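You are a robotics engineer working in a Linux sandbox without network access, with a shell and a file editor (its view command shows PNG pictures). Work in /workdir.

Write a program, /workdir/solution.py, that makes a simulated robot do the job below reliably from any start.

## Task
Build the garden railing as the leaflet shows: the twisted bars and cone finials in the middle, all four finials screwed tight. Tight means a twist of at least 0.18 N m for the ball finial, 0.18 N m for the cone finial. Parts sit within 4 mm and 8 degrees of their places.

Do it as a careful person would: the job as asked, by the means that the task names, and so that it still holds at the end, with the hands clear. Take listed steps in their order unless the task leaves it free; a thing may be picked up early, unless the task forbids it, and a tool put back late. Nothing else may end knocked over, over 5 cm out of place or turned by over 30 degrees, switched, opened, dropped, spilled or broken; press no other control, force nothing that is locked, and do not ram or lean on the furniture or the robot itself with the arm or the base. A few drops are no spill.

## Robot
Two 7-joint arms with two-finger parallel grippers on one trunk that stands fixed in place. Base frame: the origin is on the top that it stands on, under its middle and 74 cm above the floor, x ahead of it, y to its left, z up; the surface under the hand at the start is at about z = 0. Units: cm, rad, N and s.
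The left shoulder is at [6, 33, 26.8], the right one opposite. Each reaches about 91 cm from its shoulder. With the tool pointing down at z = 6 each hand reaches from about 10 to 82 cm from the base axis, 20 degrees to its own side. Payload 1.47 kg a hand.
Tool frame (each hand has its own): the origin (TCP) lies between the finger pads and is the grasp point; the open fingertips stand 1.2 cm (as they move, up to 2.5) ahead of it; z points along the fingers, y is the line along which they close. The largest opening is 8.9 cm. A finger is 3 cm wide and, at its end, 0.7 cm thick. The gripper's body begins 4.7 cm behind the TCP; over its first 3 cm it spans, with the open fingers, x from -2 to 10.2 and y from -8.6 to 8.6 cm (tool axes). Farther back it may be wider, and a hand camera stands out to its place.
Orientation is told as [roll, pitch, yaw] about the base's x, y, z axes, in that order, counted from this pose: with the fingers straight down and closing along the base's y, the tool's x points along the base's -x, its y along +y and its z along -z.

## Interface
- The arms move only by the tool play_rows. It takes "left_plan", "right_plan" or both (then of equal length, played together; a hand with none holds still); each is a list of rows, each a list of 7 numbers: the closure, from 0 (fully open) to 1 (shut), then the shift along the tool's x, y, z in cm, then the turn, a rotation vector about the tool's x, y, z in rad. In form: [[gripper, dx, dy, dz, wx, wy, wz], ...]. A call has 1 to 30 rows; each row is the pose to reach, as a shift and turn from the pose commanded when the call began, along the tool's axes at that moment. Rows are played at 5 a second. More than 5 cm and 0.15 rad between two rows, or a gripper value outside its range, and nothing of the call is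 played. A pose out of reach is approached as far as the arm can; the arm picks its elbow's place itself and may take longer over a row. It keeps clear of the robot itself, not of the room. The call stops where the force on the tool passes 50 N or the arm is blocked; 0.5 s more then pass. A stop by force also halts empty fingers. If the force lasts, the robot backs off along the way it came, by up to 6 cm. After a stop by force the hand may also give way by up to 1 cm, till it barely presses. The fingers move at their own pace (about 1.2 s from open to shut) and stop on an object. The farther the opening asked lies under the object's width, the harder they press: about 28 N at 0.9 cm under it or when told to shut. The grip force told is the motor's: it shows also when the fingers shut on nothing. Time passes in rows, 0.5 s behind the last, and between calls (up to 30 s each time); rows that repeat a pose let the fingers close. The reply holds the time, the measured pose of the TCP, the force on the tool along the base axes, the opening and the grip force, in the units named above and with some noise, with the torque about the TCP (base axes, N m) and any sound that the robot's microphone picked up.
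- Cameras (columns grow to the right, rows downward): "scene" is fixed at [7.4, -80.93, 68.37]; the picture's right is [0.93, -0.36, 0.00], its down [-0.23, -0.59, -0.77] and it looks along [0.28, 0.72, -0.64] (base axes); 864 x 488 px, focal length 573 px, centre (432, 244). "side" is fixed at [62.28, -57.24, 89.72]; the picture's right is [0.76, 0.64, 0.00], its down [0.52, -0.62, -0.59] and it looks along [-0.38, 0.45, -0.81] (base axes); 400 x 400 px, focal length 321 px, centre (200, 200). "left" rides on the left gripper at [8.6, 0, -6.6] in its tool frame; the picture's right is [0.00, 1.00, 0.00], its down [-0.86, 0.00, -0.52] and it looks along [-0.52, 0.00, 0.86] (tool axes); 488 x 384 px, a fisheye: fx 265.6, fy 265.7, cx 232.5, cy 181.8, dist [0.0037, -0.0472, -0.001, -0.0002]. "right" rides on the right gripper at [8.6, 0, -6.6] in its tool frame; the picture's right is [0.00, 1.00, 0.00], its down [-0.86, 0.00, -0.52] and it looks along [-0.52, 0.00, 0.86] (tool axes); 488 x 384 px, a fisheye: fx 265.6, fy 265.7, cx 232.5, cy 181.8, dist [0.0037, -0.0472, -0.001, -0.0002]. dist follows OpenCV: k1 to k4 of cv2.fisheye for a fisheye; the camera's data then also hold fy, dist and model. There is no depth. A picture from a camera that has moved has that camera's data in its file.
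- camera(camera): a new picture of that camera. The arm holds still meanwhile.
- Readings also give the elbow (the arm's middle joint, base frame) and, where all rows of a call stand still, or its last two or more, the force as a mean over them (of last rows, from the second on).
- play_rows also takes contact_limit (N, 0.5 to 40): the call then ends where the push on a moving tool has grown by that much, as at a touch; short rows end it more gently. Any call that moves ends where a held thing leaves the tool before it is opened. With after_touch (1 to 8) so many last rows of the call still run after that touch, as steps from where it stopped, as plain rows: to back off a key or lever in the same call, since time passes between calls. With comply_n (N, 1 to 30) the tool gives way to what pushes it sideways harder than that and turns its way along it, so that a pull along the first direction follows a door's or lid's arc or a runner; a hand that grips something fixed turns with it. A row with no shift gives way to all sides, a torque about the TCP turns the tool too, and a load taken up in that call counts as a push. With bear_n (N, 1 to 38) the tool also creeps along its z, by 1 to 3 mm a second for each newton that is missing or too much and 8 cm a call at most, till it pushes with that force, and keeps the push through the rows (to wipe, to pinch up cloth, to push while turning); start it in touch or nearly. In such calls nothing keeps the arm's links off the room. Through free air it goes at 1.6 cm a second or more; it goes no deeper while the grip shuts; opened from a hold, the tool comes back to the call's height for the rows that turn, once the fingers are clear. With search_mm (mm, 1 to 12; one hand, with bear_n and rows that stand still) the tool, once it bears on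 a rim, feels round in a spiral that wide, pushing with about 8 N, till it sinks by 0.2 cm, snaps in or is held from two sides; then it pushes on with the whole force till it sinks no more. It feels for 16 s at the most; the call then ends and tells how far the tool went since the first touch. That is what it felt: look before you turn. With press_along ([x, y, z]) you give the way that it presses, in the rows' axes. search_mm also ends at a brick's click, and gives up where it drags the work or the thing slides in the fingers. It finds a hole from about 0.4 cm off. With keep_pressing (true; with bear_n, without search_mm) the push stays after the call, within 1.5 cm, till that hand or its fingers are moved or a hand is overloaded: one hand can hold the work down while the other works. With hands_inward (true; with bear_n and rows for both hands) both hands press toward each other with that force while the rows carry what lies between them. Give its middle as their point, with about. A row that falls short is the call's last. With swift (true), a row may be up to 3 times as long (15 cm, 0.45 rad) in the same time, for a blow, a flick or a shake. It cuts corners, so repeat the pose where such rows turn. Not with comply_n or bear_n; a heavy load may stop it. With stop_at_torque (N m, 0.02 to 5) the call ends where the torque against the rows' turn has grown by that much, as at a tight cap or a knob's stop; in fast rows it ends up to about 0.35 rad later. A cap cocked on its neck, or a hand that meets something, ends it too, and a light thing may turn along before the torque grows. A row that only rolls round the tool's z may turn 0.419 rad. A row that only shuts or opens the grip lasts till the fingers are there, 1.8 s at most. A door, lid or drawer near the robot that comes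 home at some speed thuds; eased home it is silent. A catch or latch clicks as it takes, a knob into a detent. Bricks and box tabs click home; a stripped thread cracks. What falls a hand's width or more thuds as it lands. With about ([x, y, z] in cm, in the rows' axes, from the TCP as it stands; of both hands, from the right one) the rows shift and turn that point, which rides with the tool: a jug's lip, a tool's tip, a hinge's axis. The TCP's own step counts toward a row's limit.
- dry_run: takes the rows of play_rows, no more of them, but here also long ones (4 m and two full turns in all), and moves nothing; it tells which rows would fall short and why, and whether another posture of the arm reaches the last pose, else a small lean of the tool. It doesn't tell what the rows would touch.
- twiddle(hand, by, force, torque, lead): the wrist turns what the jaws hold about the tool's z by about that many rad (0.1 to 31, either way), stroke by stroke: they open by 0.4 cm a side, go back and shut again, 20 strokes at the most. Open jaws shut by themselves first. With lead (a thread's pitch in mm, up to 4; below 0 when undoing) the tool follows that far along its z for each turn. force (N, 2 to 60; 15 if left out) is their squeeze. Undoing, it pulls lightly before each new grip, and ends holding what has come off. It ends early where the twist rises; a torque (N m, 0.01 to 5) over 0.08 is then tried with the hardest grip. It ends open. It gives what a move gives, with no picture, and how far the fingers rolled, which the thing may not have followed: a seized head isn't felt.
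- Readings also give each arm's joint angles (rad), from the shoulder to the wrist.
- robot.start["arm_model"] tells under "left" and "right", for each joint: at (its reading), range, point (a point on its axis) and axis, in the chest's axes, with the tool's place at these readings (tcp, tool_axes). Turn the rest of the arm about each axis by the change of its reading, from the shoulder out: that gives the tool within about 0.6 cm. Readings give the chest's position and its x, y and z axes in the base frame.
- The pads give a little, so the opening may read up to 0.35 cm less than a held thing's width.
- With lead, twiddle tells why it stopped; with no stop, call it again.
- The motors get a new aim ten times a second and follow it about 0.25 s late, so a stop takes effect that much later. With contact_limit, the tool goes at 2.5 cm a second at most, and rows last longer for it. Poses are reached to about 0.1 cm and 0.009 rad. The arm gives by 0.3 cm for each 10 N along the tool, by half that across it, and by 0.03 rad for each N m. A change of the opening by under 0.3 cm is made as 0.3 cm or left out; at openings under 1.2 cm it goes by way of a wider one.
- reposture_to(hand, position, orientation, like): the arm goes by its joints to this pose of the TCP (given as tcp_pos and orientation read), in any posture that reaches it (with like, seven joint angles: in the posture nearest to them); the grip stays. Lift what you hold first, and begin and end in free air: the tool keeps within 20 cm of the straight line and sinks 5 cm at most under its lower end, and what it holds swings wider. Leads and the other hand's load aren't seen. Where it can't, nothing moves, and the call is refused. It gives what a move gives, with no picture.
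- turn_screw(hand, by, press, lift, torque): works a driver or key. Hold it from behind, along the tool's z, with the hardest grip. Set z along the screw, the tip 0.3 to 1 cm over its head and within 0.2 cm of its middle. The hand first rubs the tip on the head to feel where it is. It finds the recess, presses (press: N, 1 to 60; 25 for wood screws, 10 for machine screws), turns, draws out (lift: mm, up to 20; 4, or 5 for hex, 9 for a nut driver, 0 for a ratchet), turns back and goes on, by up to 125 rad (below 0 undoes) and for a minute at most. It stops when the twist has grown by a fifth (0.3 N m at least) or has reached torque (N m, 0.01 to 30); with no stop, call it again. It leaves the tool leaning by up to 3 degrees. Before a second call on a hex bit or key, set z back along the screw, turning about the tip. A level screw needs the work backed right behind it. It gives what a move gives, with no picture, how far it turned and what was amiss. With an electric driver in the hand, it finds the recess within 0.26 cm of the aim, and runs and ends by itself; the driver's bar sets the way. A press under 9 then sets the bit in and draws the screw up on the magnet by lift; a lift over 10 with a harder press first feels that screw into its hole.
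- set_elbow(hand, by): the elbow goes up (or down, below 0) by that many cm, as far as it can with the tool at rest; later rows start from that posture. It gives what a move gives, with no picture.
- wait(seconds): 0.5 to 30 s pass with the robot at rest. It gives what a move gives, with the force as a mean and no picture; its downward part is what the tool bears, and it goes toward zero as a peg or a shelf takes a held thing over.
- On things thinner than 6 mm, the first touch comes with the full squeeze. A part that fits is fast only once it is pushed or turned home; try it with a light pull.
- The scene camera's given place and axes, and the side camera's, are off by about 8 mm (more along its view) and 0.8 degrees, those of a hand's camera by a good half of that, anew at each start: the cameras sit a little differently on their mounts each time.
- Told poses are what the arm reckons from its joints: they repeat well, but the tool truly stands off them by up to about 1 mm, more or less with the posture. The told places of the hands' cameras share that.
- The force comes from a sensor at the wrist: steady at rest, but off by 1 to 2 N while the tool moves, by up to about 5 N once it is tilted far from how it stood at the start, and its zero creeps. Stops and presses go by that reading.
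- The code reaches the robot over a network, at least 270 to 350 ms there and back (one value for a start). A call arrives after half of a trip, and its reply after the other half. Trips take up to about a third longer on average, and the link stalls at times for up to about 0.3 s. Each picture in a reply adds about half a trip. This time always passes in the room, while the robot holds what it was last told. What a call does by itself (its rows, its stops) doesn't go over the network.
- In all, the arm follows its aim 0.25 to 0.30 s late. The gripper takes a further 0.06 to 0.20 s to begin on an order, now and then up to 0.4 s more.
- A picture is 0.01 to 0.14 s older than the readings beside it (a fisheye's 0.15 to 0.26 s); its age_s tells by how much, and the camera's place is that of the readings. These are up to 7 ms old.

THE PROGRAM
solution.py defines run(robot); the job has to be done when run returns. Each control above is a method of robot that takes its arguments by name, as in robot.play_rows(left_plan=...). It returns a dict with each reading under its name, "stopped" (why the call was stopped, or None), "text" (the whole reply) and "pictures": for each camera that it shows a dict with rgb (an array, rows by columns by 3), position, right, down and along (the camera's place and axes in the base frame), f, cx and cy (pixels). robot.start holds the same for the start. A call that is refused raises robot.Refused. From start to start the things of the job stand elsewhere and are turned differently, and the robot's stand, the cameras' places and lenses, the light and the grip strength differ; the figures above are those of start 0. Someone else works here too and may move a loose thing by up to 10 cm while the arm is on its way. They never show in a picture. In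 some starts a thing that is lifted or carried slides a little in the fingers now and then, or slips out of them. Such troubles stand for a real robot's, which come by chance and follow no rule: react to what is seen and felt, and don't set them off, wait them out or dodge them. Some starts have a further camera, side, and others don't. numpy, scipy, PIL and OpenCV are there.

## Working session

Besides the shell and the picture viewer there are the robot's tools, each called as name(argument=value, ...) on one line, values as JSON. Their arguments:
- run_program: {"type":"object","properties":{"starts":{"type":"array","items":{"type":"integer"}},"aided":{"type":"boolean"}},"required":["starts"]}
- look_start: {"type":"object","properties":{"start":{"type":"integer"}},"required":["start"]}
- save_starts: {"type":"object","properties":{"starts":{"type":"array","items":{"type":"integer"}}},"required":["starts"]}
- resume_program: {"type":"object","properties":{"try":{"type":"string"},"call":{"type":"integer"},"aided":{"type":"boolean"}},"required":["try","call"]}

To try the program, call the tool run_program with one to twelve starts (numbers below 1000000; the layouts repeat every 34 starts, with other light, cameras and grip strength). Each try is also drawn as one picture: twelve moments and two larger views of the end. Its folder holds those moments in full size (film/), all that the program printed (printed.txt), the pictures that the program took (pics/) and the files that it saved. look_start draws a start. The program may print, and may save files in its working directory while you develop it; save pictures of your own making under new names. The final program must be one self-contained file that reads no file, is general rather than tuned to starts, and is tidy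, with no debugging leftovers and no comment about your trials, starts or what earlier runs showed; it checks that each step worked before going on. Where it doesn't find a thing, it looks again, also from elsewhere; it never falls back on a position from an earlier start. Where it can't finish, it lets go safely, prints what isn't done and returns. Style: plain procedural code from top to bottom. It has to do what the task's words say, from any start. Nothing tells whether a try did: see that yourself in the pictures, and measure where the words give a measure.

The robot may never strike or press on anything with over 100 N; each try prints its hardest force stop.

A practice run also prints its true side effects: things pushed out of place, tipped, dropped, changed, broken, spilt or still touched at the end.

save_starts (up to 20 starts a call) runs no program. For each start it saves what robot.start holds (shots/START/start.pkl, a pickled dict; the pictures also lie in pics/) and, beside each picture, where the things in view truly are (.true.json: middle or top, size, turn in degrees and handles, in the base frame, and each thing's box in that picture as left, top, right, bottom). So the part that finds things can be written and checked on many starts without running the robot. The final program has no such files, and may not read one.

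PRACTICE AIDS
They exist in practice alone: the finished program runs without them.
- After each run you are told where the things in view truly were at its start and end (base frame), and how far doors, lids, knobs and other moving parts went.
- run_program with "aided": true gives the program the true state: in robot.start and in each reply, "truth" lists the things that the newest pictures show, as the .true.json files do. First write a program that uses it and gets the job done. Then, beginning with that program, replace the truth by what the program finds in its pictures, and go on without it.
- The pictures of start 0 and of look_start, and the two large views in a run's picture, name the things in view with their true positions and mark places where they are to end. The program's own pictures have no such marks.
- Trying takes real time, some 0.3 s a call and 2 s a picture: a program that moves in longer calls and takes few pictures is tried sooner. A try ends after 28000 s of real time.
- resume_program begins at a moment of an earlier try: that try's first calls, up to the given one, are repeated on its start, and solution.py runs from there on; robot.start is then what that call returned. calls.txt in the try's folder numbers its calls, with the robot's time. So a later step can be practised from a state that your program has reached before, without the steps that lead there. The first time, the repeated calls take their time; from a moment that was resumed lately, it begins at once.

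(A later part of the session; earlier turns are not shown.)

```bash
cd /workdir && cat dev/p2_motion.py
```

```text
# ---------------------------------------------------------------- arms: kinematics and clearance

OPEN, EMPTY = 8.88, 0.3  # the widest opening, and the one under which the fingers hold nothing
SLIP = 4.0  # how far a bar may have slid down in the fingers
PARKED = np.array([0, -0.6, 0, 1.6, 0, 1.2, 0])
STANCES = [(0, 0), (0.5, 0), (-0.5, 0), (1.1, 0), (-1.1, 0), (0, 2.7), (0, -2.7), (0, 1.9), (0, -1.9)]  # see postures
LENS = pose((8.6, 0, -6.6), np.array([[0, 1, 0], [-0.8559, 0, -0.5172], [-0.5172, 0, 0.8559]]).T)


def load_arms(start):
    for hand in HANDS:
        model = start["arm_model"][hand]
        axes = np.array(model["axis"], float)
        axes /= np.linalg.norm(axes, axis=1)[:, None]
        left, _, right = np.linalg.svd(np.array(model["tool_axes"], float).T)
        S["arm"][hand] = {"axes": axes, "cross": np.array([np.cross(np.eye(3), axis) for axis in axes]),
                          "points": np.array(model["point"], float), "at": np.array(model["at"], float),
                          "range": np.array(model["range"], float), "tool": pose(model["tcp"], left @ right),
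                          "chest": np.array(start["chest position"], float)}


def shoulder(hand):
    return S["arm"][hand]["points"][0] + S["arm"][hand]["chest"]


def chain(hand, joints):
    """For each row of joint angles: a point on every joint axis, the axes, and the tool's pose."""
    arm = S["arm"][hand]
    axes, place = np.tile(np.eye(3), (len(joints), 1, 1)), np.tile(arm["chest"], (len(joints), 1))
    points, directions = [], []
    for k in range(7):
        point, cross, angle = arm["points"][k], arm["cross"][k], (joints[:, k] - arm["at"][k])[:, None, None]
        points.append(axes @ point + place)
        directions.append(axes @ arm["axes"][k])
        axes = axes @ (np.eye(3) + np.sin(angle) * cross + (1 - np.cos(angle)) * (cross @ cross))
        place = points[-1] - axes @ point
    tools = np.tile(np.eye(4), (len(joints), 1, 1))
    tools[:, :3, :3], tools[:, :3, 3] = axes, place
    return np.stack(points, 1), np.stack(directions, 1), tools @ arm["tool"]


def solve(hand, joints, goals, rounds, weights=np.ones(7)):
    """Damped least squares from the given angles; returns the angles and whether they reach the goals."""
    joints = joints.copy()
    for _ in range(rounds + 1):
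        points, axes, tools = chain(hand, joints)
        miss = np.hstack([(goals[:, :3, 3] - tools[:, :3, 3]) / 30,
                          turn_vector(goals[:, :3, :3] @ tools[:, :3, :3].transpose(0, 2, 1))])
        jacobian = np.concatenate([np.cross(axes, tools[:, None, :3, 3] - points) / 30, axes], 2)
        weighted = jacobian * weights[:, None]
        square = jacobian.transpose(0, 2, 1) @ weighted + 2e-4 * np.eye(6)
        step = (weighted @ np.linalg.solve(square, miss[:, :, None]))[:, :, 0]
        joints += step * np.minimum(1, 0.5 / np.maximum(abs(step).max(1), 1e-9))[:, None]
    return joints, np.linalg.norm(miss, axis=1) < 0.004


def slack(hand, joints):
    """How far each posture is from a joint's end or from a stretched elbow."""
    ends = S["arm"][hand]["range"]
    return np.minimum(np.minimum(joints - ends[:, 0], ends[:, 1] - joints).min(-1), joints[..., 3] - 0.42)


def postures(hand, goals, swivel, flip):
    """Elbow-up postures for the goals, with the upper arm's roll held at the swivel, or else the forearm's at the flip."""
    arm = S["arm"][hand]
    joints = np.tile([0, -0.2, swivel, 2.4 if flip else 1.9, flip, -0.8 if flip else 1.4, 0], (len(goals), 1))
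    wrist, now = goals[:, :3, 3] - 20 * goals[:, :3, 2] - shoulder(hand), chain(hand, joints)[2][:, :3, 3] - shoulder(hand)
    joints[:, 0] = wrap(np.arctan2(wrist[:, 1], wrist[:, 0]) - np.arctan2(now[:, 1], now[:, 0])) * arm["axes"][0, 2]
    _, axes, tools = chain(hand, joints)
    twist = tools[:, :3, :3].transpose(0, 2, 1) @ goals[:, :3, :3]
    joints[:, 6] = (np.arctan2(twist[:, 1, 0] - twist[:, 0, 1], twist[:, 0, 0] + twist[:, 1, 1])
                    * (axes[:, 6] * tools[:, :3, 2]).sum(1))
    joints, good = solve(hand, joints, goals, 16, np.array([1, 1, flip != 0, 1, flip == 0, 1, 1.0]))
    joints[:, ::2] = wrap(joints[:, ::2])
    return joints, good


def follow(hand, joints, starts, goals, steps):
    """The postures that the arm passes on straight tool moves, and whether it gets through."""
    passed, good = [], np.ones(len(joints), bool)
    spin = turn_vector(starts[:, :3, :3].transpose(0, 2, 1) @ goals[:, :3, :3])
    for share in np.arange(1, steps + 1) / steps:
        now = starts * (1 - share) + goals * share
        now[:, :3, :3] = starts[:, :3, :3] @ Rotation.from_rotvec(spin * share).as_matrix()
        before = joints
        joints, reached = solve(hand, joints, now, 3)
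        good &= reached & (abs(joints - before).max(1) < 0.7) & (slack(hand, joints) > 0.06)
        passed.append(joints)
    return np.stack(passed, 1), good


def hand_spheres(gap):
    """Spheres (x, y, z, radius) that cover the gripper, in the tool frame."""
    tip, inner = tip_ahead(gap), gap / 2
    spheres = [(x, side * (inner + out), tip - back, radius) for side in (1, -1)
               for out, back, radius, xs in ((0.35, 0.35, 0.36, (-1.2, -0.4, 0.4, 1.2)), (0.35, 1.1, 0.4, (-1.15, 0, 1.15)),
                                             (0.7, 2.2, 0.8, (-0.85, 0.85)), (0.7, 3.5, 0.9, (-0.8, 0.8)),
                                             (1.4, 5.0, 1.4, (-0.6, 0.6)), (2.8, 6.6, 1.9, (0,)))
               for x in xs]
    spheres += [(0, y, -6.7, 2.1) for y in (-3, -1, 1, 3)] + [(0, y, -10, 3.2) for y in (-3.2, 0, 3.2)]
    spheres += [(0, 0, z, 4.6) for z in (-13.5, -18, -22, -26)] + [(0, y, -15, 1.6) for y in (-5.2, 5.2)]
    spheres += [(-3.9, y, z, 1.7) for y in (-0.9, 0.9) for z in (-8.7, -11)]
    spheres += [(8.8, 0, -7.1, 2.3), (6.6, 0, -9.4, 1.4), (4.6, 0, -10.9, 1.4)]
    return np.array(spheres, float)


def load_spheres(kind, held):
    """Spheres that cover a part held at this pose in the tool frame."""
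    if kind in PROFILES:
        own = np.array([(0, 0, z, r) for r, z in PROFILES[kind] if r - 0.3 < z < PROFILES[kind][-1][1] - r + 0.3])
    elif kind in BARS:
        own = np.array([(0, 0, z, 0.7) for z in np.linspace(0.7 - SLIP, 18.3, 16)])
    else:
        own = [(x, y, 0.4, 0.45) for x in np.linspace(-13.4, 13.4, 21) for y in (-0.8, 0.8)]
        own = np.array(own + [(x, 0, 1.7, 1.7) for x in (-14, 14) if kind == "scrolled"])
    return np.column_stack([apply(held, own[:, :3]), own[:, 3]])


def link_spheres(points, axes):
    """Spheres along forearm and wrist (the first seven) and upper arm, for the output of chain."""
    base, elbow, wrist = points[:, 1], points[:, 3], points[:, 5]
    centres = [wrist, wrist + 5 * axes[:, 5], wrist - 5 * axes[:, 5]]
    centres += [wrist + (elbow - wrist) * share for share in (0.2, 0.4, 0.6, 0.8)]
    centres += [elbow + 4 * axes[:, 3], elbow - 4 * axes[:, 3], elbow * 0.7 + base * 0.3, elbow * 0.4 + base * 0.6]
    return np.stack(centres, 1), np.array([5.5, 5, 5, 6.5, 6.5, 7, 7.5, 7, 7, 7.5, 7.5])


def other(hand):
    return HANDS[1 - HANDS.index(hand)]


def column(hand):
    """The arm's base, with the distance that the robot keeps from it."""
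    base = shoulder(hand)
    return [(pose(base * (1, 1, 0.2)), (0, 0, 5.3), 7.7), (pose(base * (1, 1, 0.7)), (0, 0, 9), 7.0),
            (pose(base * (1, 1, 0) + (-7, 0, 3.5)), (2, 1, 1), 1.5)]


def boxes_of(thing):
    """Rounded boxes (frame, half sizes, rounding) that cover a thing."""
    return [(thing["pose"] @ pose(middle, turn((sum(roll), 0, 0))), half, rounding)
            for middle, half, rounding, *roll in BOXES[thing["kind"]]]


def fixtures(skip=()):
    """Rounded boxes for the things on the table, the walls and the robot's post."""
    boxes = [(pose((0, 0, 4)), (0, 0, 4), 5.5), (pose((-3, 0, 10)), (6, 2, 0.5), 2), (pose((-6, 0, 45)), (4, 0, 35), 3)]
    return boxes + [box for thing in besides(*skip) for box in boxes_of(thing)] + S["room"]


def obstacles(hand, skip=(), alone=False):
    """The fixtures and the other arm, as it stands or, for a hand that works alone, as it is parked."""
    points, axes, tools = chain(other(hand), (PARKED if alone else joints_now(other(hand)))[None])
    centres, radii = link_spheres(points, axes)
    margin = 6.7 if alone or S["parked"][other(hand)] else 1
    arm = [(pose(centre), (0, 0, 0), radius + margin) for centre, radius in zip([*centres[0], shoulder(other(hand))], [*radii, 7])]
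    arm += [(frame, half, rounding + 1.5) for frame, half, rounding in column(other(hand))]
    return fixtures(skip) + arm + [(tools[0] @ pose((2.5, 0, -12)), (5, 5, 12), 4.5)]


def box_distance(boxes, centres):
    """Distance of each point from the nearest box."""
    nearest = np.full(centres.shape[:-1], np.inf, np.float32)
    centres = centres.astype(np.float32)
    for frame, half, rounding in boxes:
        out = abs((centres - np.float32(frame[:3, 3])) @ np.float32(frame[:3, :3])) - np.float32(half)
        inside = np.minimum(np.maximum(np.maximum(out[..., 0], out[..., 1]), out[..., 2]), 0)
        np.maximum(out, 0, out=out)
        np.minimum(nearest, np.sqrt(np.einsum("...k,...k", out, out)) + inside - rounding, out=nearest)
    return nearest


def arm_spheres(hand, joints, spheres):
    """For each posture the centres of these tool spheres and then of the links' spheres, and the radii of all."""
    points, axes, tools = chain(hand, joints)
    links, link_radii = link_spheres(points, axes)
    centres = np.concatenate([spheres[:, :3] @ tools[:, :3, :3].transpose(0, 2, 1) + tools[:, None, :3, 3], links], 1)
    return centres, np.concatenate([spheres[:, 3] + np.clip(-spheres[:, 2] - 3, 0, 10) * 0.06, link_radii + 0.8])


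def clearance(hand, joints, spheres, boxes, floor=0.0, leeway=0.0):
    """For each posture, the least room of the arm with these tool spheres.

    floor lowers the table for the fingers; leeway lets the arm come nearer to itself, where the robot keeps it clear anyway.
    """
    centres, radii = arm_spheres(hand, joints, spheres)
    lowered = floor * np.concatenate([spheres[:, 2] > -2.2, np.zeros(len(radii) - len(spheres))])
    room = np.minimum(box_distance(boxes, centres), centres[..., 2] + lowered) - radii
    own = box_distance(column(hand), centres[:, :-6]) - radii[:-6]
    upper = (np.linalg.norm(centres[:, :len(spheres) + 3, None] - centres[:, None, -4:], axis=3).min(2)
             - radii[:len(spheres) + 3] - 5)
    return np.minimum(room.min(1), np.minimum(own.min(1), upper.min(1)) + leeway)


def failures(hand, option):
    """How often this hand has failed at the last pose of the option."""
    gaps = [apart(tool, option["path"][-1]) for failed_hand, tool in S["failed"] if failed_hand == hand]
    return sum(distance < 2 and angle < 0.3 for distance, angle in gaps)


def blame(option):
    S["failed"].append((option["hand"], option["path"][-1]))


def choose(hand, options, gap, skip=(), alone=False, floor=1.5, stances=STANCES):
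    """Ranks options {"path": tool poses, "cost": number} by whether the arm can follow them, and by their room."""
    spheres, boxes, ranked = hand_spheres(gap), obstacles(hand, skip, alone), {}
    options = [dict(option, cost=option["cost"] + 4 * failures(hand, option)) for option in options]
    for swivel, flip in stances:
        todo = [k for k in range(len(options)) if k not in ranked or ranked[k]["room"] < 1.0]
        if not todo:
            break
        paths = np.array([options[k]["path"] for k in todo])
        joints, good = postures(hand, paths[:, 0], swivel, flip)
        good &= slack(hand, joints) > 0.1
        todo, paths, passed = np.array(todo)[good], paths[good], joints[good][:, None]
        if not len(todo):
            continue
        good = np.ones(len(todo), bool)
        for leg in range(paths.shape[1] - 1):
            distance, angle = np.max([apart(path[leg], path[leg + 1]) for path in paths], 0)
            steps = int(np.clip(max(distance / 2.5, angle / 0.25), 1, 8))
            more, through = follow(hand, passed[:, -1], paths[:, leg], paths[:, leg + 1], steps)
            passed, good = np.concatenate([passed, more], 1), good & through
        for k, row in zip(todo[good], passed[good]):
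            room, ease = clearance(hand, row, spheres, boxes, floor, S["leeway"]).min(), slack(hand, row).min()
            score = 2 * min(room, 1.0) + 0.3 * min(room, 3.0) + 2 * min(ease, 0.4) - 20 * (room <= 0)
            score -= 0.3 * abs(swivel) + 2 * abs(flip) + options[k]["cost"]
            if k not in ranked or score > ranked[k]["score"]:
                ranked[k] = dict(options[k], hand=hand, joints=row[0], room=room, score=score, flip=flip)
    return sorted(ranked.values(), key=lambda option: -option["score"])


# ---------------------------------------------------------------- arms: moves

def keep(reply):
    S["reply"] = reply
    return reply


def reading(hand, name):
    return np.array(S["reply"][f"{hand}_{name}"], float)


def joints_now(hand):
    return reading(hand, "joint angles")


def gap_now(hand):
    return float(reading(hand, "finger_gap"))


def tool_now(hand):
    roll, pitch, yaw = reading(hand, "orientation")
    return tool_pose(reading(hand, "tcp_pos"), yaw, pitch, roll)


def pause(seconds=0.5):
    return keep(S["robot"].wait(seconds=seconds))


def play(hand, poses, gap=None, **how):
    """Plays one row per pose. Returns why the call was stopped, or None."""
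    if gap is not None:
        S["closure"][hand] = float(np.clip(1 - gap / OPEN, 0, 1))
    reply = keep(S["robot"].play_rows(**{f"{hand}_plan": rows_for(hand, poses)}, **how))
    distance, angle = apart(tool_now(hand), poses[-1])
    short = "bear_n" not in how and (distance > 0.6 or angle > 0.05)
    S["aim"][hand] = tool_now(hand) if reply["stopped"] or short or "bear_n" in how else poses[-1]
    debug_move(hand, reply, short)
    return reply["stopped"] or ("fell short" if short else None)


def slide(hand, goal, gap=None, step=2.5, **how):
    """A straight tool move. Returns why it was stopped, or None."""
    start = S["aim"][hand]
    distance, angle = apart(start, goal)
    count = int(np.ceil(max(distance / step, angle / 0.12, 1e-6)))
    poses = [between(start, goal, (k + 1) / count) for k in range(count)]
    for first in range(0, count, 24):
        stopped = play(hand, poses[first:first + 24], gap, **how)
        if stopped:
            return stopped
    return None


def set_gap(hand, gap):
    play(hand, [S["aim"][hand]], gap)
    return gap_now(hand)


def hoists(hand, posture, tool, heights, spheres, boxes):
    """For each height a (tool pose, posture) that a straight and clear move up from this one leads to, or None."""
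    inward = (shoulder(hand) - tool[:3, 3]) * (1, 1, 0)
    far, tops = norm(inward), []
    for height in heights:
        rise = max(height - tool[2, 3], 0)
        pull = np.clip(far - np.sqrt(max(60 ** 2 - max(height - 2, 0) ** 2, 400)) - 6, 0, rise) if far > 30 else -min(30 - far, rise)
        tops += [shifted(raised(tool, rise), inward / far * pull * share) for share in ((0, 0.5, 1) if far > 26 else (1, 0.5, 0))]
    tops = np.array(tops)
    passed, good = follow(hand, np.tile(posture, (len(tops), 1)), np.tile(tool, (len(tops), 1, 1)), tops, 8)
    good |= np.linalg.norm(tops[:, :3, 3] - tool[:3, 3], axis=1) < 0.01
    room = clearance(hand, np.vstack([posture, *passed]), spheres, boxes)
    good &= room[1:].reshape(len(tops), -1).min(1) > min(room[0] - 0.2, 1.0)
    return [next(((tops[n], passed[n, -1]) for n in range(k, k + 3) if good[n]), None) for k in range(0, len(tops), 3)]


def swing_room(hand, postures, spheres, boxes):
    """The least room on joint moves through the postures.

    Less of it is asked for close to a cramped first or last posture, and more of it by the light leaflet.
    """
    passed = np.vstack([np.linspace(a, b, int(4 + 9 * abs(b - a).max())) for a, b in zip(postures, postures[1:])])
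    rooms = [clearance(hand, passed, spheres, boxes)]
    for leaflet in of_kind("leaflet"):
        centres, radii = arm_spheres(hand, passed, spheres)
        rooms.append(0.55 * ((box_distance(boxes_of(leaflet), centres) - radii).min(1) - 1))
    excuses = [[0.8 - room[end] - 4 * abs(passed - passed[end]).max(1) for end in (0, -1)] for room in rooms]
    return (np.array(rooms) + np.maximum(np.max(excuses, 1), 0)).min()


def route(hand, joints, goal, load, detour):
    """A clear way to a posture: up, across by the joints, down. Returns the top of the way up and the postures across, or None."""
    gap = max(gap_now(hand), OPEN * (1 - S["closure"][hand]))
    spheres = hand_spheres(gap) if load is None else np.vstack([hand_spheres(gap), load])
    boxes, start = obstacles(hand), S["aim"][hand]
    heights = [h for h in range(8, 60, 4) if h > min(start[2, 3], goal[2, 3]) - 4]
    ends = zip(hoists(hand, joints_now(hand), start, heights, spheres, boxes), hoists(hand, joints, goal, heights, spheres, boxes))
    ways = [(up[0], [up[1], down[1]]) for up, down in ends if up and down]
    detours = []
    for top, (first, last) in [ways[k] for k in S["dice"].integers(len(ways), size=60)] if ways else ():
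        via = (first + last) / 2 + S["dice"].normal(size=7) * (0.4, 0.4, 0.2, 0.4, 0.2, 0.4, 1.2)
        detours += [(top, [first, via, last])] * bool(slack(hand, via) > 0.1)
    best, least, ample = None, 0.3, 2.5 if load is None else 1.6
    for way in detours if detour else ways + detours:
        if least > (ample if detour or len(way[1]) == 2 else 1.0):
            break
        room = swing_room(hand, way[1], spheres, boxes)
        if room > least + 0.3:
            best, least = way, room
    return best


def swing(hand, joints, retries=2):
    """Moves by the joints, in pieces so short that the robot takes the direct way. Returns whether it got there."""
    start = joints_now(hand)
    points, _, tools = chain(hand, np.linspace(start, joints, 9))
    places = tools[:, :3, 3]
    bulge = places - np.linspace(places[0], places[-1], 9)
    if np.linalg.norm(bulge, axis=1).max() > 14 or bulge[:, 2].min() < -3.5:
        return swing(hand, (start + joints) / 2, retries) and swing(hand, joints, retries)
    angles = Rotation.from_matrix(tools[-1, :3, :3] @ DOWNWARD).as_euler("xyz")
    try:
        reply = keep(S["robot"].reposture_to(hand=hand, position=places[-1].tolist(), orientation=angles.tolist(), like=joints.tolist()))
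    except S["robot"].Refused:
        debug("refused", start.round(1), joints.round(1))
        return retries > 0 and swing(hand, (start + joints) / 2, retries - 1) and swing(hand, joints, retries - 1)
    S["aim"][hand] = tool_now(hand) if reply["stopped"] else tools[-1]
    debug_move(hand, reply, False)
    return not reply["stopped"] and np.linalg.norm(chain(hand, joints_now(hand)[None])[0][0] - points[-1], axis=1).max() < 7


def travel(hand, option, load=None):
    """Takes the hand to the first pose of a ranked option. Returns whether it got there."""
    goal = option["path"][0]
    for attempt in range(3):
        way = route(hand, option["joints"], goal, load, attempt > 0)
        if way is None or load is not None and gap_now(hand) < EMPTY:
            debug("no route")
            return False
        top, postures = way
        if len(postures) > 2: debug("detour", attempt)
        S["parked"][hand] = False
        if apart(top, S["aim"][hand])[0] > 0.3 and slide(hand, top, step=4):
            continue
        if all(swing(hand, posture) for posture in postures[1:]):
            return apart(S["aim"][hand], goal)[0] < 0.15 or not slide(hand, goal, step=4)
    return False


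def rows_for(hand, poses):
    steps = [inverse(S["aim"][hand]) @ goal for goal in poses]
    return [[S["closure"][hand], *map(float, step[:3, 3]), *map(float, turn_vector(step[:3, :3]))] for step in steps]


def in_reach(hand, poses):
    return not len(poses) or "every row is in reach" in S["robot"].dry_run(**{f"{hand}_plan": rows_for(hand, poses)})["text"]


def go(ranked, load=None, least=0.0, tries=6):
    """Travels to the best option that has room and a clear way, and returns it; None if there is none."""
    for option in [option for option in ranked if option["room"] > least][:tries]:
        arrived = travel(option["hand"], option, load)
        if load is not None and gap_now(option["hand"]) < EMPTY:
            raise Astray("the part has left the fingers")
        if arrived and in_reach(option["hand"], option["path"][1:]):
            return option
        blame(option)
        debug("option failed", option["path"][0][:3, 3], option["room"])
    return None


def park(hand):
    """Folds the arm high over its own base."""
    joints = np.r_[PARKED[:6], np.clip(joints_now(hand)[6], -2.6, 2.6)]
    if not S["parked"][hand]:
        S["parked"][hand] = travel(hand, {"path": chain(hand, joints[None])[2], "joints": joints})
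        debug("parked", hand, S["parked"][hand])


def employ(hand):
    park(other(hand))
    S["busy"] = hand
```

```bash
cd /workdir && sed -n 1,470p dev/p5_steps.py
```

```text
# ---------------------------------------------------------------- planning a carry

STEPS = [("twisted", -4.0), ("twisted", 4.0), ("plain", -12.0), ("plain", 12.0), ("straight", 0.0),
         *[("knuckle", x) for x in SOCKET_X], ("scrolled", 0.0),
         ("cone", -4.0), ("cone", 4.0), ("ball", -12.0), ("ball", 12.0)]
NAMES = {"twisted": "twisted bar", "plain": "plain bar", "straight": "straight rail", "scrolled": "scrolled rail",
         "knuckle": "knuckle", "cone": "cone finial", "ball": "ball finial"}
PIN_TOP, THREAD_START = SOCKET_FLOOR + BAR_LENGTH, 20.0
SEAT_Z = {"twisted": 1.2, "plain": 1.2, "straight": 14.7, "knuckle": 15.5, "scrolled": 18.5, "cone": 19.3, "ball": 19.3}
GRIPS = {  # height of the gripped point on the upright part, its width there, and how far the fingertips go past it
    "twisted": (12.85, 1.2, 0.63), "plain": (12.85, 1.2, 0.63), "straight": (0.4, 2.4, 1.0), "scrolled": (0.4, 2.4, 1.0),
    "knuckle": (1.5, 2.7, 1.2), "ball": (2.55, 2.7, 0.65), "cone": (2.2, 2.58, 1.2)}
SYMMETRY = {"twisted": 4, "plain": 4, "straight": 2, "scrolled": 2, "knuckle": 12, "ball": 12, "cone": 12}
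TWIST = 0.28  # N m to which the finials are screwed
TURNING_TIPS = {"cone": 21.0, "ball": 21.9}  # height of the fingertips while they spin a finial; at a ball they pass over the scroll
TIGHTENING_TIPS = {"cone": 20.9, "ball": 21.42}  # and while they tighten it, on either side of the scroll
SLANTS = [  # grips on a lying round part: (tilt along it, side of the camera, roll round it, cost)
    *[(tilt, side, 0, 0) for tilt, side in ((0.4, -1), (0.56, -1), (0.5, 1), (0.95, 1), (1.05, 1), (1.15, 1))],
    *[(0.55, side, roll, 1 + 4 * abs(roll)) for side in (1, -1) for roll in (0.35, -0.35, 0.55, -0.55)]]


def entry_z(kind):
    return SOCKET_TOP if kind in BARS else PIN_TOP


def hover_z(kind):
    return entry_z(kind) + 1.3 + SLIP * (kind in BARS) + 1.5 * (kind in RAILS) + 1.2 * (kind in FINIALS)


def grip_on(point, axes, width, bite):
    """The tool pose that has the point between the pads, with the fingertips clear of the table."""
    tool = pose(point, axes) @ pose((0.6 * axes[2, 0], 0, bite - tip_ahead(width)))
    tips = apply(tool, level(rectangle(1.5, width / 2 + 0.7), tip_ahead(width)))
    return raised(tool, max(0.13 - tips[:, 2].min(), 0))


def holds(kind, frame):
    """Ways to hold a part so that it can be seated or stood up: tool poses, and for each the part's pose in the tool frame."""
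    height, width, bite = GRIPS[kind]
    ways = []
    if kind in RAILS and lean(frame) > 0.2:
        return []
    if not lying(frame):
        for tilt in (0, 0.2, -0.2) if kind in RAILS else (0, 0.3, -0.3, 0.6, -0.6):
            turned = [frame @ flat_pose(0, 0, 0, spin) for spin in spins(SYMMETRY[kind])]
            tools = [grip_on(apply(own, (0, 0, height)), own[:3, :3] @ turn((0, tilt, 0)) @ DOWNWARD, width, bite) for own in turned]
            ways.append({"helds": [inverse(tool) @ own for tool, own in zip(tools, turned)], "tools": tools, "cost": 4 * abs(tilt)})
    else:
        slants = SLANTS
        if kind in BARS:
            height, slants = 13.1 if kind == "twisted" else 10, [(tilt, 1, 0, 0) for tilt in (0.55, 0.8, 1.0)]
        for tilt, side, roll, cost in slants:
            for end in [frame, frame @ pose((0, 0, KNUCKLE_HIGH), DOWNWARD)][:1 + (kind == "knuckle")]:
                level_axes = tool_pose((0, 0, 0), heading(end[:3, 2]), tilt)[:3, :3] * (side, side, 1)
                tool = grip_on(apply(end, (0, 0, height)), turn(roll * end[:3, 2]) @ level_axes, width, 1.1)
                own = inverse(tool) @ end
                ways.append({"helds": [own @ flat_pose(0, 0, 0, heading(own[1, :2]) - np.pi / 2)], "tools": [tool], "cost": cost})
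    return [dict(way, kind=kind, height=height, width=width, open=width + play_room, cost=way["cost"] + extra)
            for play_room, extra in ((2.6, 0), (1.3, 3)) for way in ways]


def rough_holds(thing):
    """Ways to hold a part anyhow, only to bring it to a better place; the easiest that have room round the gripper."""
    kind, frame = thing["kind"], thing["pose"]
    axis, ways, boxes = frame[:3, 0 if kind in RAILS else 2], [], fixtures([thing, *of_kind("rest")])
    if kind in PROFILES:
        piece = apply(frame, SHAPES[kind]["points"]) - middle_of(kind, frame)
        starts = [(0, aside, yaw, 0, lying(frame) * (abs(np.sin(yaw)) + 2 * abs(np.sin(2 * yaw))) + abs(aside))
                  for yaw in spins(12) for aside in (0, 0.8, -0.8)]
    else:
        piece = (level(rectangle(1.2, 0.4), 0)[:, [2, 0, 1]] if kind in RAILS else level(rectangle(0.65, 0.65), 0)) @ frame[:3, :3].T
        starts = [(offset, 0, yaw, -np.arcsin(axis[2]) * np.cos(yaw), abs(offset) / 2)
                  for yaw in spins(2) for offset in (0, 2, -2, 4.5, -4.5, 7, -7)[:5 if kind in BARS else 7]]
    leans = [(0, 0), (0.5, 0), (-0.5, 0), (0, 0.3), (0, -0.3), (0, 0.6), (0, -0.6), (0.9, 0), *product((0.5, -0.5), (0.35, -0.35))]
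    for (offset, aside, yaw, slope, cost), (pitch, roll), bite, play_room in product(starts, leans, (1.0, 0.5), (2.6, 1.1)):
        axes = tool_pose((0, 0, 0), heading(axis) + yaw, slope + pitch, roll)[:3, :3]
        across = piece @ axes[:, 1]
        point = middle_of(kind, frame) + offset * axis + aside * axes[:, 0] + (across.max() + across.min()) / 2 * axes[:, 1]
        tool, width = grip_on(point, axes, np.ptp(across), bite), np.ptp(across)
        spheres = hand_spheres(width + play_room)
        room = (box_distance(boxes, apply(tool, spheres[:, :3])) - spheres[:, 3]).min()
        cost += 2 * abs(pitch) + 4 * abs(roll) + 2 * (pitch > 0.6) + (bite < 1) + 1.5 * (play_room < 2) - 2 * min(room - 1, 0)
        ways += [{"helds": [inverse(tool) @ frame], "tools": [tool], "cost": cost, "kind": kind, "width": width,
                  "open": width + play_room, "rough": True}] * bool(room > 0)
    return sorted(ways, key=lambda way: way["cost"])[:250 if S["leeway"] else 60]


def approach(tool):
    """Tool poses from which a thing is looked at and then taken."""
    return [raised(tool @ pose((0, 0, -5)), 3), tool @ pose((0, 0, -3)), tool]


def sightings(tool, kind):
    """Tool poses near this one from which the seat shows on either side of the held part."""
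    across, eye = tool[:3, 1], tool @ LENS
    back = np.cross(across, UP) * np.sign(np.cross(across, UP) @ (tool[:3, 0] + 0.5 * tool[:3, 2]))
    gaze = np.arctan2(-eye[:3, 2] @ back, -eye[2, 2])
    away = max((eye[2, 3] - entry_z(kind)) * np.tan(gaze - 0.4) - (eye - tool)[:3, 3] @ back, -2.5)
    return [shifted(tool, away * back + side * 3.0 * across) for side in (1, -1)]


def seatings(kind, held, x):
    """Tool paths that show the seat from both sides, and then bring the held part into it."""
    if kind in FINIALS and held[2, 2] > -0.99:
        return []
    options = []
    for spin in spins(SYMMETRY[kind]):
        seat = foot() @ flat_pose(x, 0, THREAD_START if kind in FINIALS else SEAT_Z[kind], spin)
        seated = seat @ inverse(held)
        above = raised(seated, hover_z(kind) - seat[2, 3])
        strokes = [seated @ flat_pose(0, 0, 0, angle) for angle in (0.9, -0.9) if kind in FINIALS]
        options.append({"path": [*sightings(above, kind), above, *strokes, seated], "spin": spin,
                        "cost": 0.5 * abs(np.cos(spin)) * (kind not in RAILS)})
    return options


def settings(held, places):
    """Tool paths that set a held part down at one of the (pose, cost) places; a steep tool leaves it leaning a little."""
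    options = []
    for frame, cost in places:
        tool = max([frame @ flat_pose(0, 0, 0, spin) @ inverse(held) for spin in spins(1 + lying(frame))], key=lambda tool: -tool[2, 2])
        extra = max(lean(tool @ pose(axes=DOWNWARD)) - (1.12 if tool[2, 0] > 0.3 else 0.56 if tool[2, 0] < -0.3 else 0.8), 0)
        if extra < 0.14:
            hinge = np.cross(tool[:3, 2], -UP)
            tip = pose(frame[:3, 3] + UP * 1.15 * np.sin(extra), turn(hinge / max(norm(hinge), 1e-9) * extra))
            tool = tip @ shifted(tool, -frame[:3, 3])
            options.append({"path": [raised(tool, 4), tool @ pose((0, 0, -4)), tool], "cost": cost + 5 * extra, "frame": frame})
    return options


def plan_carry(thing, places, deliveries, rough=False):
    """Hands and holds with which the thing can be taken at one of the (pose, cost) places, and delivered; best first."""
    plans = []
    by_hold = zip(*[rough_holds(thing) if rough else holds(thing["kind"], frame) for frame, _ in places])
    for same in sorted(by_hold, key=lambda same: same[0]["cost"]):
        hold = same[0]
        if any(plan["sure"] and plan["cost"] < hold["cost"] for plan in plans):
            break
        paths = deliveries(hold["helds"][0])
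        grips = [{"path": approach(tool), "held": held, "cost": cost, "frame": frame}
                 for each, (frame, cost) in zip(same, places) for tool, held in zip(each["tools"], each["helds"])]
        for hand in HANDS if paths else ():
            takes = roomy(choose(hand, grips, hold["open"], skip=[thing, *of_kind("rest")], alone=True))
            gives = takes and roomy(choose(hand, paths, hold["width"] + 1, skip=[thing], alone=True))
            if gives:
                sure = all((rough or best["room"] > 0.55) and not best["flip"] and not failures(hand, best) for best in (takes[0], gives[0]))
                plans.append(dict(hold, hand=hand, takes=takes, sure=sure,
                                  score=takes[0]["score"] + gives[0]["score"] - hold["cost"] - 0.5 * (hand != S["busy"])))
    return sorted(plans, key=lambda plan: -plan["score"])


def roomy(ranked):
    return [option for option in ranked if option["room"] > 0]


def free_places(thing, rest):
    """Places on free parts of the table, with their costs, for the thing resting in this pose."""
    far, right, left = S["edges"]
    spots = np.array([(a, b, 1.5) for a in np.arange(14, min(far, 80) - 8, 4) for b in np.arange(right + 10, left - 9, 4)])
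    room = box_distance(fixtures([thing]) + column("left") + column("right"), spots)
    reach = np.min([abs(np.linalg.norm((spots - shoulder(hand))[:, :2], axis=1) - 40) for hand in HANDS], 0)
    cost = np.linalg.norm(spots - thing["pose"][:3, 3], axis=1) / 25 - np.minimum(room, 12) / 3 + reach / 20
    cost += 100 * ((room < 4.5) | (reach > 19))
    body, places = load_spheres(thing["kind"], rest), []
    while len(places) < 80 and cost.min() < 50:
        k = cost.argmin()
        frames = [flat_pose(*spots[k, :2], 0, spin) for spin in spins(12)]
        places += [(frame @ rest, cost[k]) for frame in frames
                   if (box_distance(fixtures([thing]), apply(frame, body[:, :3])) - body[:, 3]).min() > 2.5]
        cost[np.linalg.norm(spots - spots[k], axis=1) < 9] = 100
    return [(frame, price - places[0][1]) for frame, price in places]


def good_places(thing, rest, deliveries):
    """The free places from which the thing, resting in this pose, is best taken on, and the least score of doing so."""
    places = free_places(thing, rest)
    symmetric = thing["kind"] in PROFILES and not lying(rest)
    plans = plan_carry(thing, [(frame, 0) for frame, _ in places[::12 if symmetric else 1]], deliveries) if places else []
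    least = plans[0]["score"] - 1 if plans else -np.inf
    good = [take["frame"] for plan in plans for take in plan["takes"] if plan["score"] - plan["takes"][0]["score"] + take["score"] > least]
    return [(frame, cost) for frame, cost in places
            if any(apart(frame, each)[0] < 0.1 and (symmetric or apart(frame, each)[1] < 0.1) for each in good)], least


def tipped(kind, angle):
    """The pose of a part on the table with its middle over the origin: a rail rolled, or another part tilted, by the angle."""
    return grounded(kind, pose(axes=turn((angle, 0, 0) if kind in RAILS else (0, angle, 0))) @ pose((0, 0, -MIDDLES[kind])))


def plan_stopover(thing, to_seat, to_beat):
    """Plans that put the thing down where it is taken on better: upright or, if that is awkward, lying."""
    kind, frame = thing["kind"], thing["pose"]
    plans, rest, landing = [], np.eye(4), np.eye(4)
    if kind in PROFILES or kind in BARS and not lying(frame):
        upright, then = good_places(thing, rest, to_seat)
        plans = [dict(plan, places=upright, score=min(plan["score"], then) - 1.5)
                 for plan in plan_carry(thing, [(frame, 0)], lambda held: settings(held, upright))[:1]]
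        if max([to_beat] + [plan["score"] for plan in plans]) > 2:
            return plans
    if kind in RAILS:
        roll = roll_of(frame)
        landing = tipped(kind, np.copysign(max(abs(roll) - 0.75, min(abs(roll), 0.7)), roll))
    elif lying(frame):
        rest, landing = tipped(kind, np.pi / 2), tipped(kind, np.pi / 2 if kind in BARS else lean(frame))
    if kind in PROFILES and lying(frame):
        places, least = good_places(thing, rest, lambda held: settings(held, upright))
        then = min(least, then) - 1.5
    else:
        places, then = good_places(thing, rest, to_seat)
    places = [(place @ inverse(rest) @ landing, cost) for place, cost in places]
    return plans + [dict(plan, places=places, score=min(plan["score"], then) - 1.5)
                    for plan in plan_carry(thing, [(frame, 0)], lambda held: settings(held, places), rough=True)[:1]]


def on_railing(thing):
    """Whether a loose part touches the railing, where it may be in the way."""
    body = load_spheres(thing["kind"], thing["pose"])[3 * (thing["kind"] in BARS):]
    return (box_distance([box for part in (S["foot"], *built()) for box in boxes_of(part)], body[:, :3]) - body[:, 3]).min() < 0.5


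def plan_step(kind, x):
    """Chooses a part and how to carry it: to its seat, or to a better place on the table, or not at all (None)."""
    def to_seat(held):
        return seatings(kind, held, x)

    for things in ([thing for thing in loose(kind) if on_railing(thing)], loose(kind)):
        plans = [(thing, plan) for thing in things if kind in BARS or lean(thing["pose"]) < 0.2
                 for plan in plan_carry(thing, [(thing["pose"], 0)], to_seat)[:1]]
        for thing in sorted(things, key=lambda thing: norm(thing["pose"][:3, 3] - apply(foot(), (x, 0, 0)))):
            to_beat = max([plan["score"] for _, plan in plans], default=-np.inf)
            if to_beat < (-np.inf if thing.get("stowed") else 3):
                plans += [(thing, plan) for plan in plan_stopover(thing, to_seat, to_beat)]
        if plans:
            return max(plans, key=lambda pair: pair[1]["score"])
    return loose(kind)[0], None


def drags(thing):
    """Tool paths that set the shut fingertips on a part and draw it to where it has more room."""
    kind, frame = thing["kind"], thing["pose"]
    body, boxes = load_spheres(kind, frame)[3 * (kind in BARS):], fixtures([thing, *of_kind("rest")])

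    def merit(way):
        moved = body[:, :3] + way * np.array([1, 2, 4, 6])[:, None, None]
        room = np.minimum(box_distance(boxes, moved) - body[:, 3], 4)
        reach = min(abs(norm((moved[-1].mean(0) - shoulder(hand))[:2]) - 40) for hand in HANDS)
        return room.min(1).sum() + room.mean() - reach / 4 - 20 * (not on_table(moved[-1].mean(0), 4))

    way = max((turn((0, 0, angle))[:, 0] for angle in spins(16)), key=merit)
    middle, along = line_of(kind, frame) if kind not in PROFILES else (middle_of(kind, frame), np.zeros(3))
    top = apply(frame, SHAPES[kind]["points"])[:, 2].max() - middle[2] if kind in PROFILES else 0.7
    leans = [(0, 0), *[pair for angle in (0.2, -0.2, 0.45, -0.45) for pair in ((angle, 0), (0, angle))]]
    options = []
    for offset, yaw, (pitch, roll) in product((0, 2, -2, 4, -4, 6, -6)[:7 if along.any() else 1], spins(4), leans):
        tool = tool_pose(middle + offset * along + top * UP + 0.4 * way, heading(way) + yaw, pitch, roll) @ pose((0, 0, -tip_ahead(0)))
        options.append({"path": [raised(tool, 5), raised(tool, 0.6), shifted(raised(tool, 0.6), 5 * way)],
                        "cost": abs(offset) / 4 + 3 * abs(pitch + roll)})
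    return options


# ---------------------------------------------------------------- taking a part and setting it down

def recognise(thing, view):
    """Fits the thing in a close picture. It has to show as thought, unless it has been found there for the second time."""
    kind, before = thing["kind"], thing["pose"]
    middle = middle_of(kind, before)
    views = views_for(kind, middle, [view], besides(thing))
    frame, quality = refit(kind, before, views, (10, 6, 4, 3, 2, 2))
    if quality == 0:
        frame, quality = refit(kind, before, [view], (6, 4, 3, 2, 2))
    share = overlap(views, kind, frame)
    alike = share > 0.65 and quality + share > 1.15 if kind in PROFILES else quality > 0.4
    bores = bores_shown(views, frame) if kind == "knuckle" and lean(frame) < 0.2 else []
    debug("refit", kind, frame[:3, 3] - before[:3, 3], round(lean(frame), 2), round(quality, 2), round(share, 2), np.array(bores))
    if alike and min(bores, default=1) > 0.15:
        thing["pose"] = frame
    elif share < 0.15 or not doubted(kind, before):
        S["doubts"].append(middle)
        raise Astray(f"the {NAMES[kind]} is not where it was")


def withdraw(hand, by):
    slide(hand, S["aim"][hand] @ pose((0, 0, -3)), step=1.0)
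    slide(hand, raised(S["aim"][hand], by))


def take(thing, plan):
    """Grips the thing and lifts it. Returns the hold, or None if it has to be planned anew."""
    hand, kind = plan["hand"], thing["kind"]
    employ(hand)
    set_gap(hand, plan["open"])
    option = go(plan["takes"])
    if option is None:
        return None
    label("take " + kind)
    own = inverse(thing["pose"]) @ option["path"][-1]
    for k in range(2):
        if slide(hand, approach(thing["pose"] @ own)[k], contact_limit=8):
            blame(option)
            raise Astray(f"something is in the way to the {NAMES[kind]}")
        if not (k and kind in BARS and not lying(thing["pose"])):
            recognise(thing, look(hand))
    tr(kind, thing["pose"][:3, 3])
    grip = thing["pose"] @ own
    grip = raised(grip, max(0.13 - apply(grip, level(rectangle(1.5, plan["width"] / 2 + 0.7), tip_ahead(plan["width"])))[:, 2].min(), 0))
    blocked = slide(hand, raised(grip, 0.8), step=0.5, contact_limit=5) or slide(hand, grip, step=0.2, contact_limit=4)
    narrowest, widest = (0.4, plan["open"]) if "rough" in plan else (plan["width"] - 0.45, plan["width"] + 0.45)
    if blocked and apart(tool_now(hand), grip)[0] > 0.45 or not narrowest < set_gap(hand, 0) < widest:
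        say("bad grip", hand)
        blame(option)
        set_gap(hand, plan["open"])
        withdraw(hand, 3)
        raise Astray(f"the {NAMES[kind]} cannot be gripped as planned")
    say("grip", hand)
    deeper = (tool_now(hand)[2, 3] - (thing["pose"] @ own)[2, 3]) * UP
    held, stood = shifted(option["held"], -grip[:3, :3].T @ deeper), thing["pose"]
    hold = dict(plan, thing=thing, held=held, gripped=held, stood=tool_now(hand) @ held)
    hold["width"], thing["pose"], S["hold"] = gap_now(hand) if "rough" in plan else plan["width"], None, hold
    way = stood[:3, 2] if kind in BARS and not lying(stood) else UP
    slide(hand, shifted(grip, way * (5.5 + SLIP * (kind in BARS))), step=1.0)
    check_hold()
    if kind in BARS and lying(stood) and "rough" not in plan:
        pause()
        measure_held(hold, [look(hand)])
    return hold


def check_hold():
    if gap_now(S["hold"]["hand"]) < EMPTY:
        raise Astray(f"the {NAMES[S['hold']['kind']]} has left the fingers")


def carry(hold, options):
    """Takes the held part to the first pose of the best option, and returns that."""
    load = load_spheres(hold["kind"], hold["held"])
    option = go(choose(hold["hand"], options, hold["width"] + 1), load)
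    if option is None:
        raise Astray(f"there is no way for the {NAMES[hold['kind']]}")
    return option


def release(hold, by=2.6):
    set_gap(hold["hand"], hold["width"] + by)
    S["hold"] = None


def land(hold, tool):
    """Lowers the held part onto the table, where it rests with the tool at about this pose, and lets go."""
    hand, rolled = hold["hand"], abs(tool[2, 1])
    if not slide(hand, raised(tool, 0.9), step=0.3, contact_limit=4):
        slide(hand, raised(tool, -1.0), step=0.08, contact_limit=2.5)
    say(f"landed {tool_now(hand)[2, 3] - tool[2, 3]:.2f}", hand)
    check_hold()
    if hold["kind"] in PROFILES and tool_now(hand)[2, 3] - tool[2, 3] > 1.4:
        slide(hand, raised(S["aim"][hand], 4))
        raise Astray(f"something lies under the {NAMES[hold['kind']]}")
    if rolled > 0.4:
        slide(hand, raised(S["aim"][hand], 0.4))
    release(hold, 2.6 - 2 * rolled)
    withdraw(hand, 4)


def find_again(thing):
    """Looks how a part has come to rest."""
    short = missing(thing["kind"])
    take_stock([], [thing])
    if missing(thing["kind"]) > short:
        raise Astray(f"the {NAMES[thing['kind']]} is not where it was put")


def set_down(hold):
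    """Puts the held part on its free place, and looks how it has come to rest if it was only roughly held."""
    label("set " + hold["kind"])
    thing, option = hold["thing"], carry(hold, settings(hold["held"], hold["places"]))
    land(hold, option["path"][-1])
    thing["pose"] = option["frame"]
    if "rough" in hold:
        find_again(thing)


def drag(thing):
    """Draws a part that cannot be gripped where it lies toward open table, with the fingertips pressed on it."""
    ranked = [option for hand in HANDS for option in choose(hand, drags(thing), 0, skip=[thing, *of_kind("rest")], alone=True)]
    for option in sorted(roomy(ranked), key=lambda option: -option["score"])[:4]:
        hand, (_, first, last) = option["hand"], option["path"]
        employ(hand)
        set_gap(hand, 0)
        if go([option]):
            if slide(hand, first, step=0.5, contact_limit=3) or slide(hand, raised(first, -1.5), step=0.15, contact_limit=3):
                way = (last - first)[:3, 3]
                play(hand, [shifted(S["aim"][hand], way * share) for share in np.arange(1, 17) / 16],
                     bear_n=5, press_along=[float(v) for v in -S["aim"][hand][2, :3]])
                thing["pose"] = shifted(thing["pose"], 0.6 * way)
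            say("dragged", hand)
            slide(hand, raised(S["aim"][hand], 6))
            set_gap(hand, OPEN)
            return find_again(thing)
    raise Stuck(f"neither hand can get at the {NAMES[thing['kind']]}")


def put_aside(hold):
    """Puts the held part back where it was taken, or else on a free place."""
    kind, stood = hold["kind"], hold["stood"]
    thing, tool = {"kind": kind, "pose": stood}, stood @ inverse(hold["held"])
    back = [] if on_railing(thing) else [{"path": [raised(tool, 5.5 + SLIP), tool], "cost": 0}]
    elsewhere = settings(hold["held"], free_places(thing, grounded(kind, shifted(stood, -middle_of(kind, stood)))))
    for options in (back, elsewhere):
        try:
            option = carry(hold, options)
            if options is elsewhere or "stowed" not in hold["thing"]:
                return land(hold, option["path"][-1])
            if enter(hold, stood, BLOCK_TOP) and lower(hold, BLOCK_FLOOR - 0.6, 0.2, 5):
                release(hold)
                return withdraw(hold["hand"], 4)
            lift(hold, BLOCK_TOP + 2)
        except Astray as trouble:
            debug("put aside:", trouble)


def give_back():
    """Frees the hand of what is still in it; at the last by lowering that beside the railing till it touches."""
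    hold = S["hold"]
    if hold is None:
        return
    hand = hold["hand"]
    if gap_now(hand) > EMPTY:
        put_aside(hold)
    if S["hold"] and gap_now(hand) > EMPTY:
        along, across, _ = (inverse(foot()) @ held_pose(hold))[:3, 3]
        if abs(along) < 19 and abs(across) < 9:
            side = np.sign((shoulder(hand) - foot()[:3, 3]) @ foot()[:3, 1])
            slide(hand, shifted(S["aim"][hand], foot()[:3, 1] * (9 * side - across)), contact_limit=4)
        slide(hand, raised(S["aim"][hand], -held_height(hold)), step=0.3, contact_limit=4)
    if S["hold"]:
        release(hold)
        withdraw(hand, 4)


# ---------------------------------------------------------------- putting a part in its place

def held_pose(hold):
    return tool_now(hold["hand"]) @ hold["held"]


def held_height(hold):
    return held_pose(hold)[2, 3]


def lower(hold, height, step=0.08, limit=2.5):
    """Lowers the held part till its foot is at this height. Returns whether it touched something before."""
    hand = hold["hand"]
    touched = slide(hand, raised(S["aim"][hand], height - held_height(hold)), step=step, contact_limit=limit)
    check_hold()
    return bool(touched)


def lift(hold, height):
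    slide(hold["hand"], raised(S["aim"][hold["hand"]], height - held_height(hold)), step=1.0)
    check_hold()


def shift_to(hold, spot, height, step=0.1):
    """Shifts the held part till its foot is over the spot at this height. Returns whether it touched something before."""
    miss = np.r_[spot, height] - held_pose(hold)[:3, 3]
    touched = slide(hold["hand"], shifted(S["aim"][hold["hand"]], miss), step=step, contact_limit=3)
    check_hold()
    return bool(touched)
```

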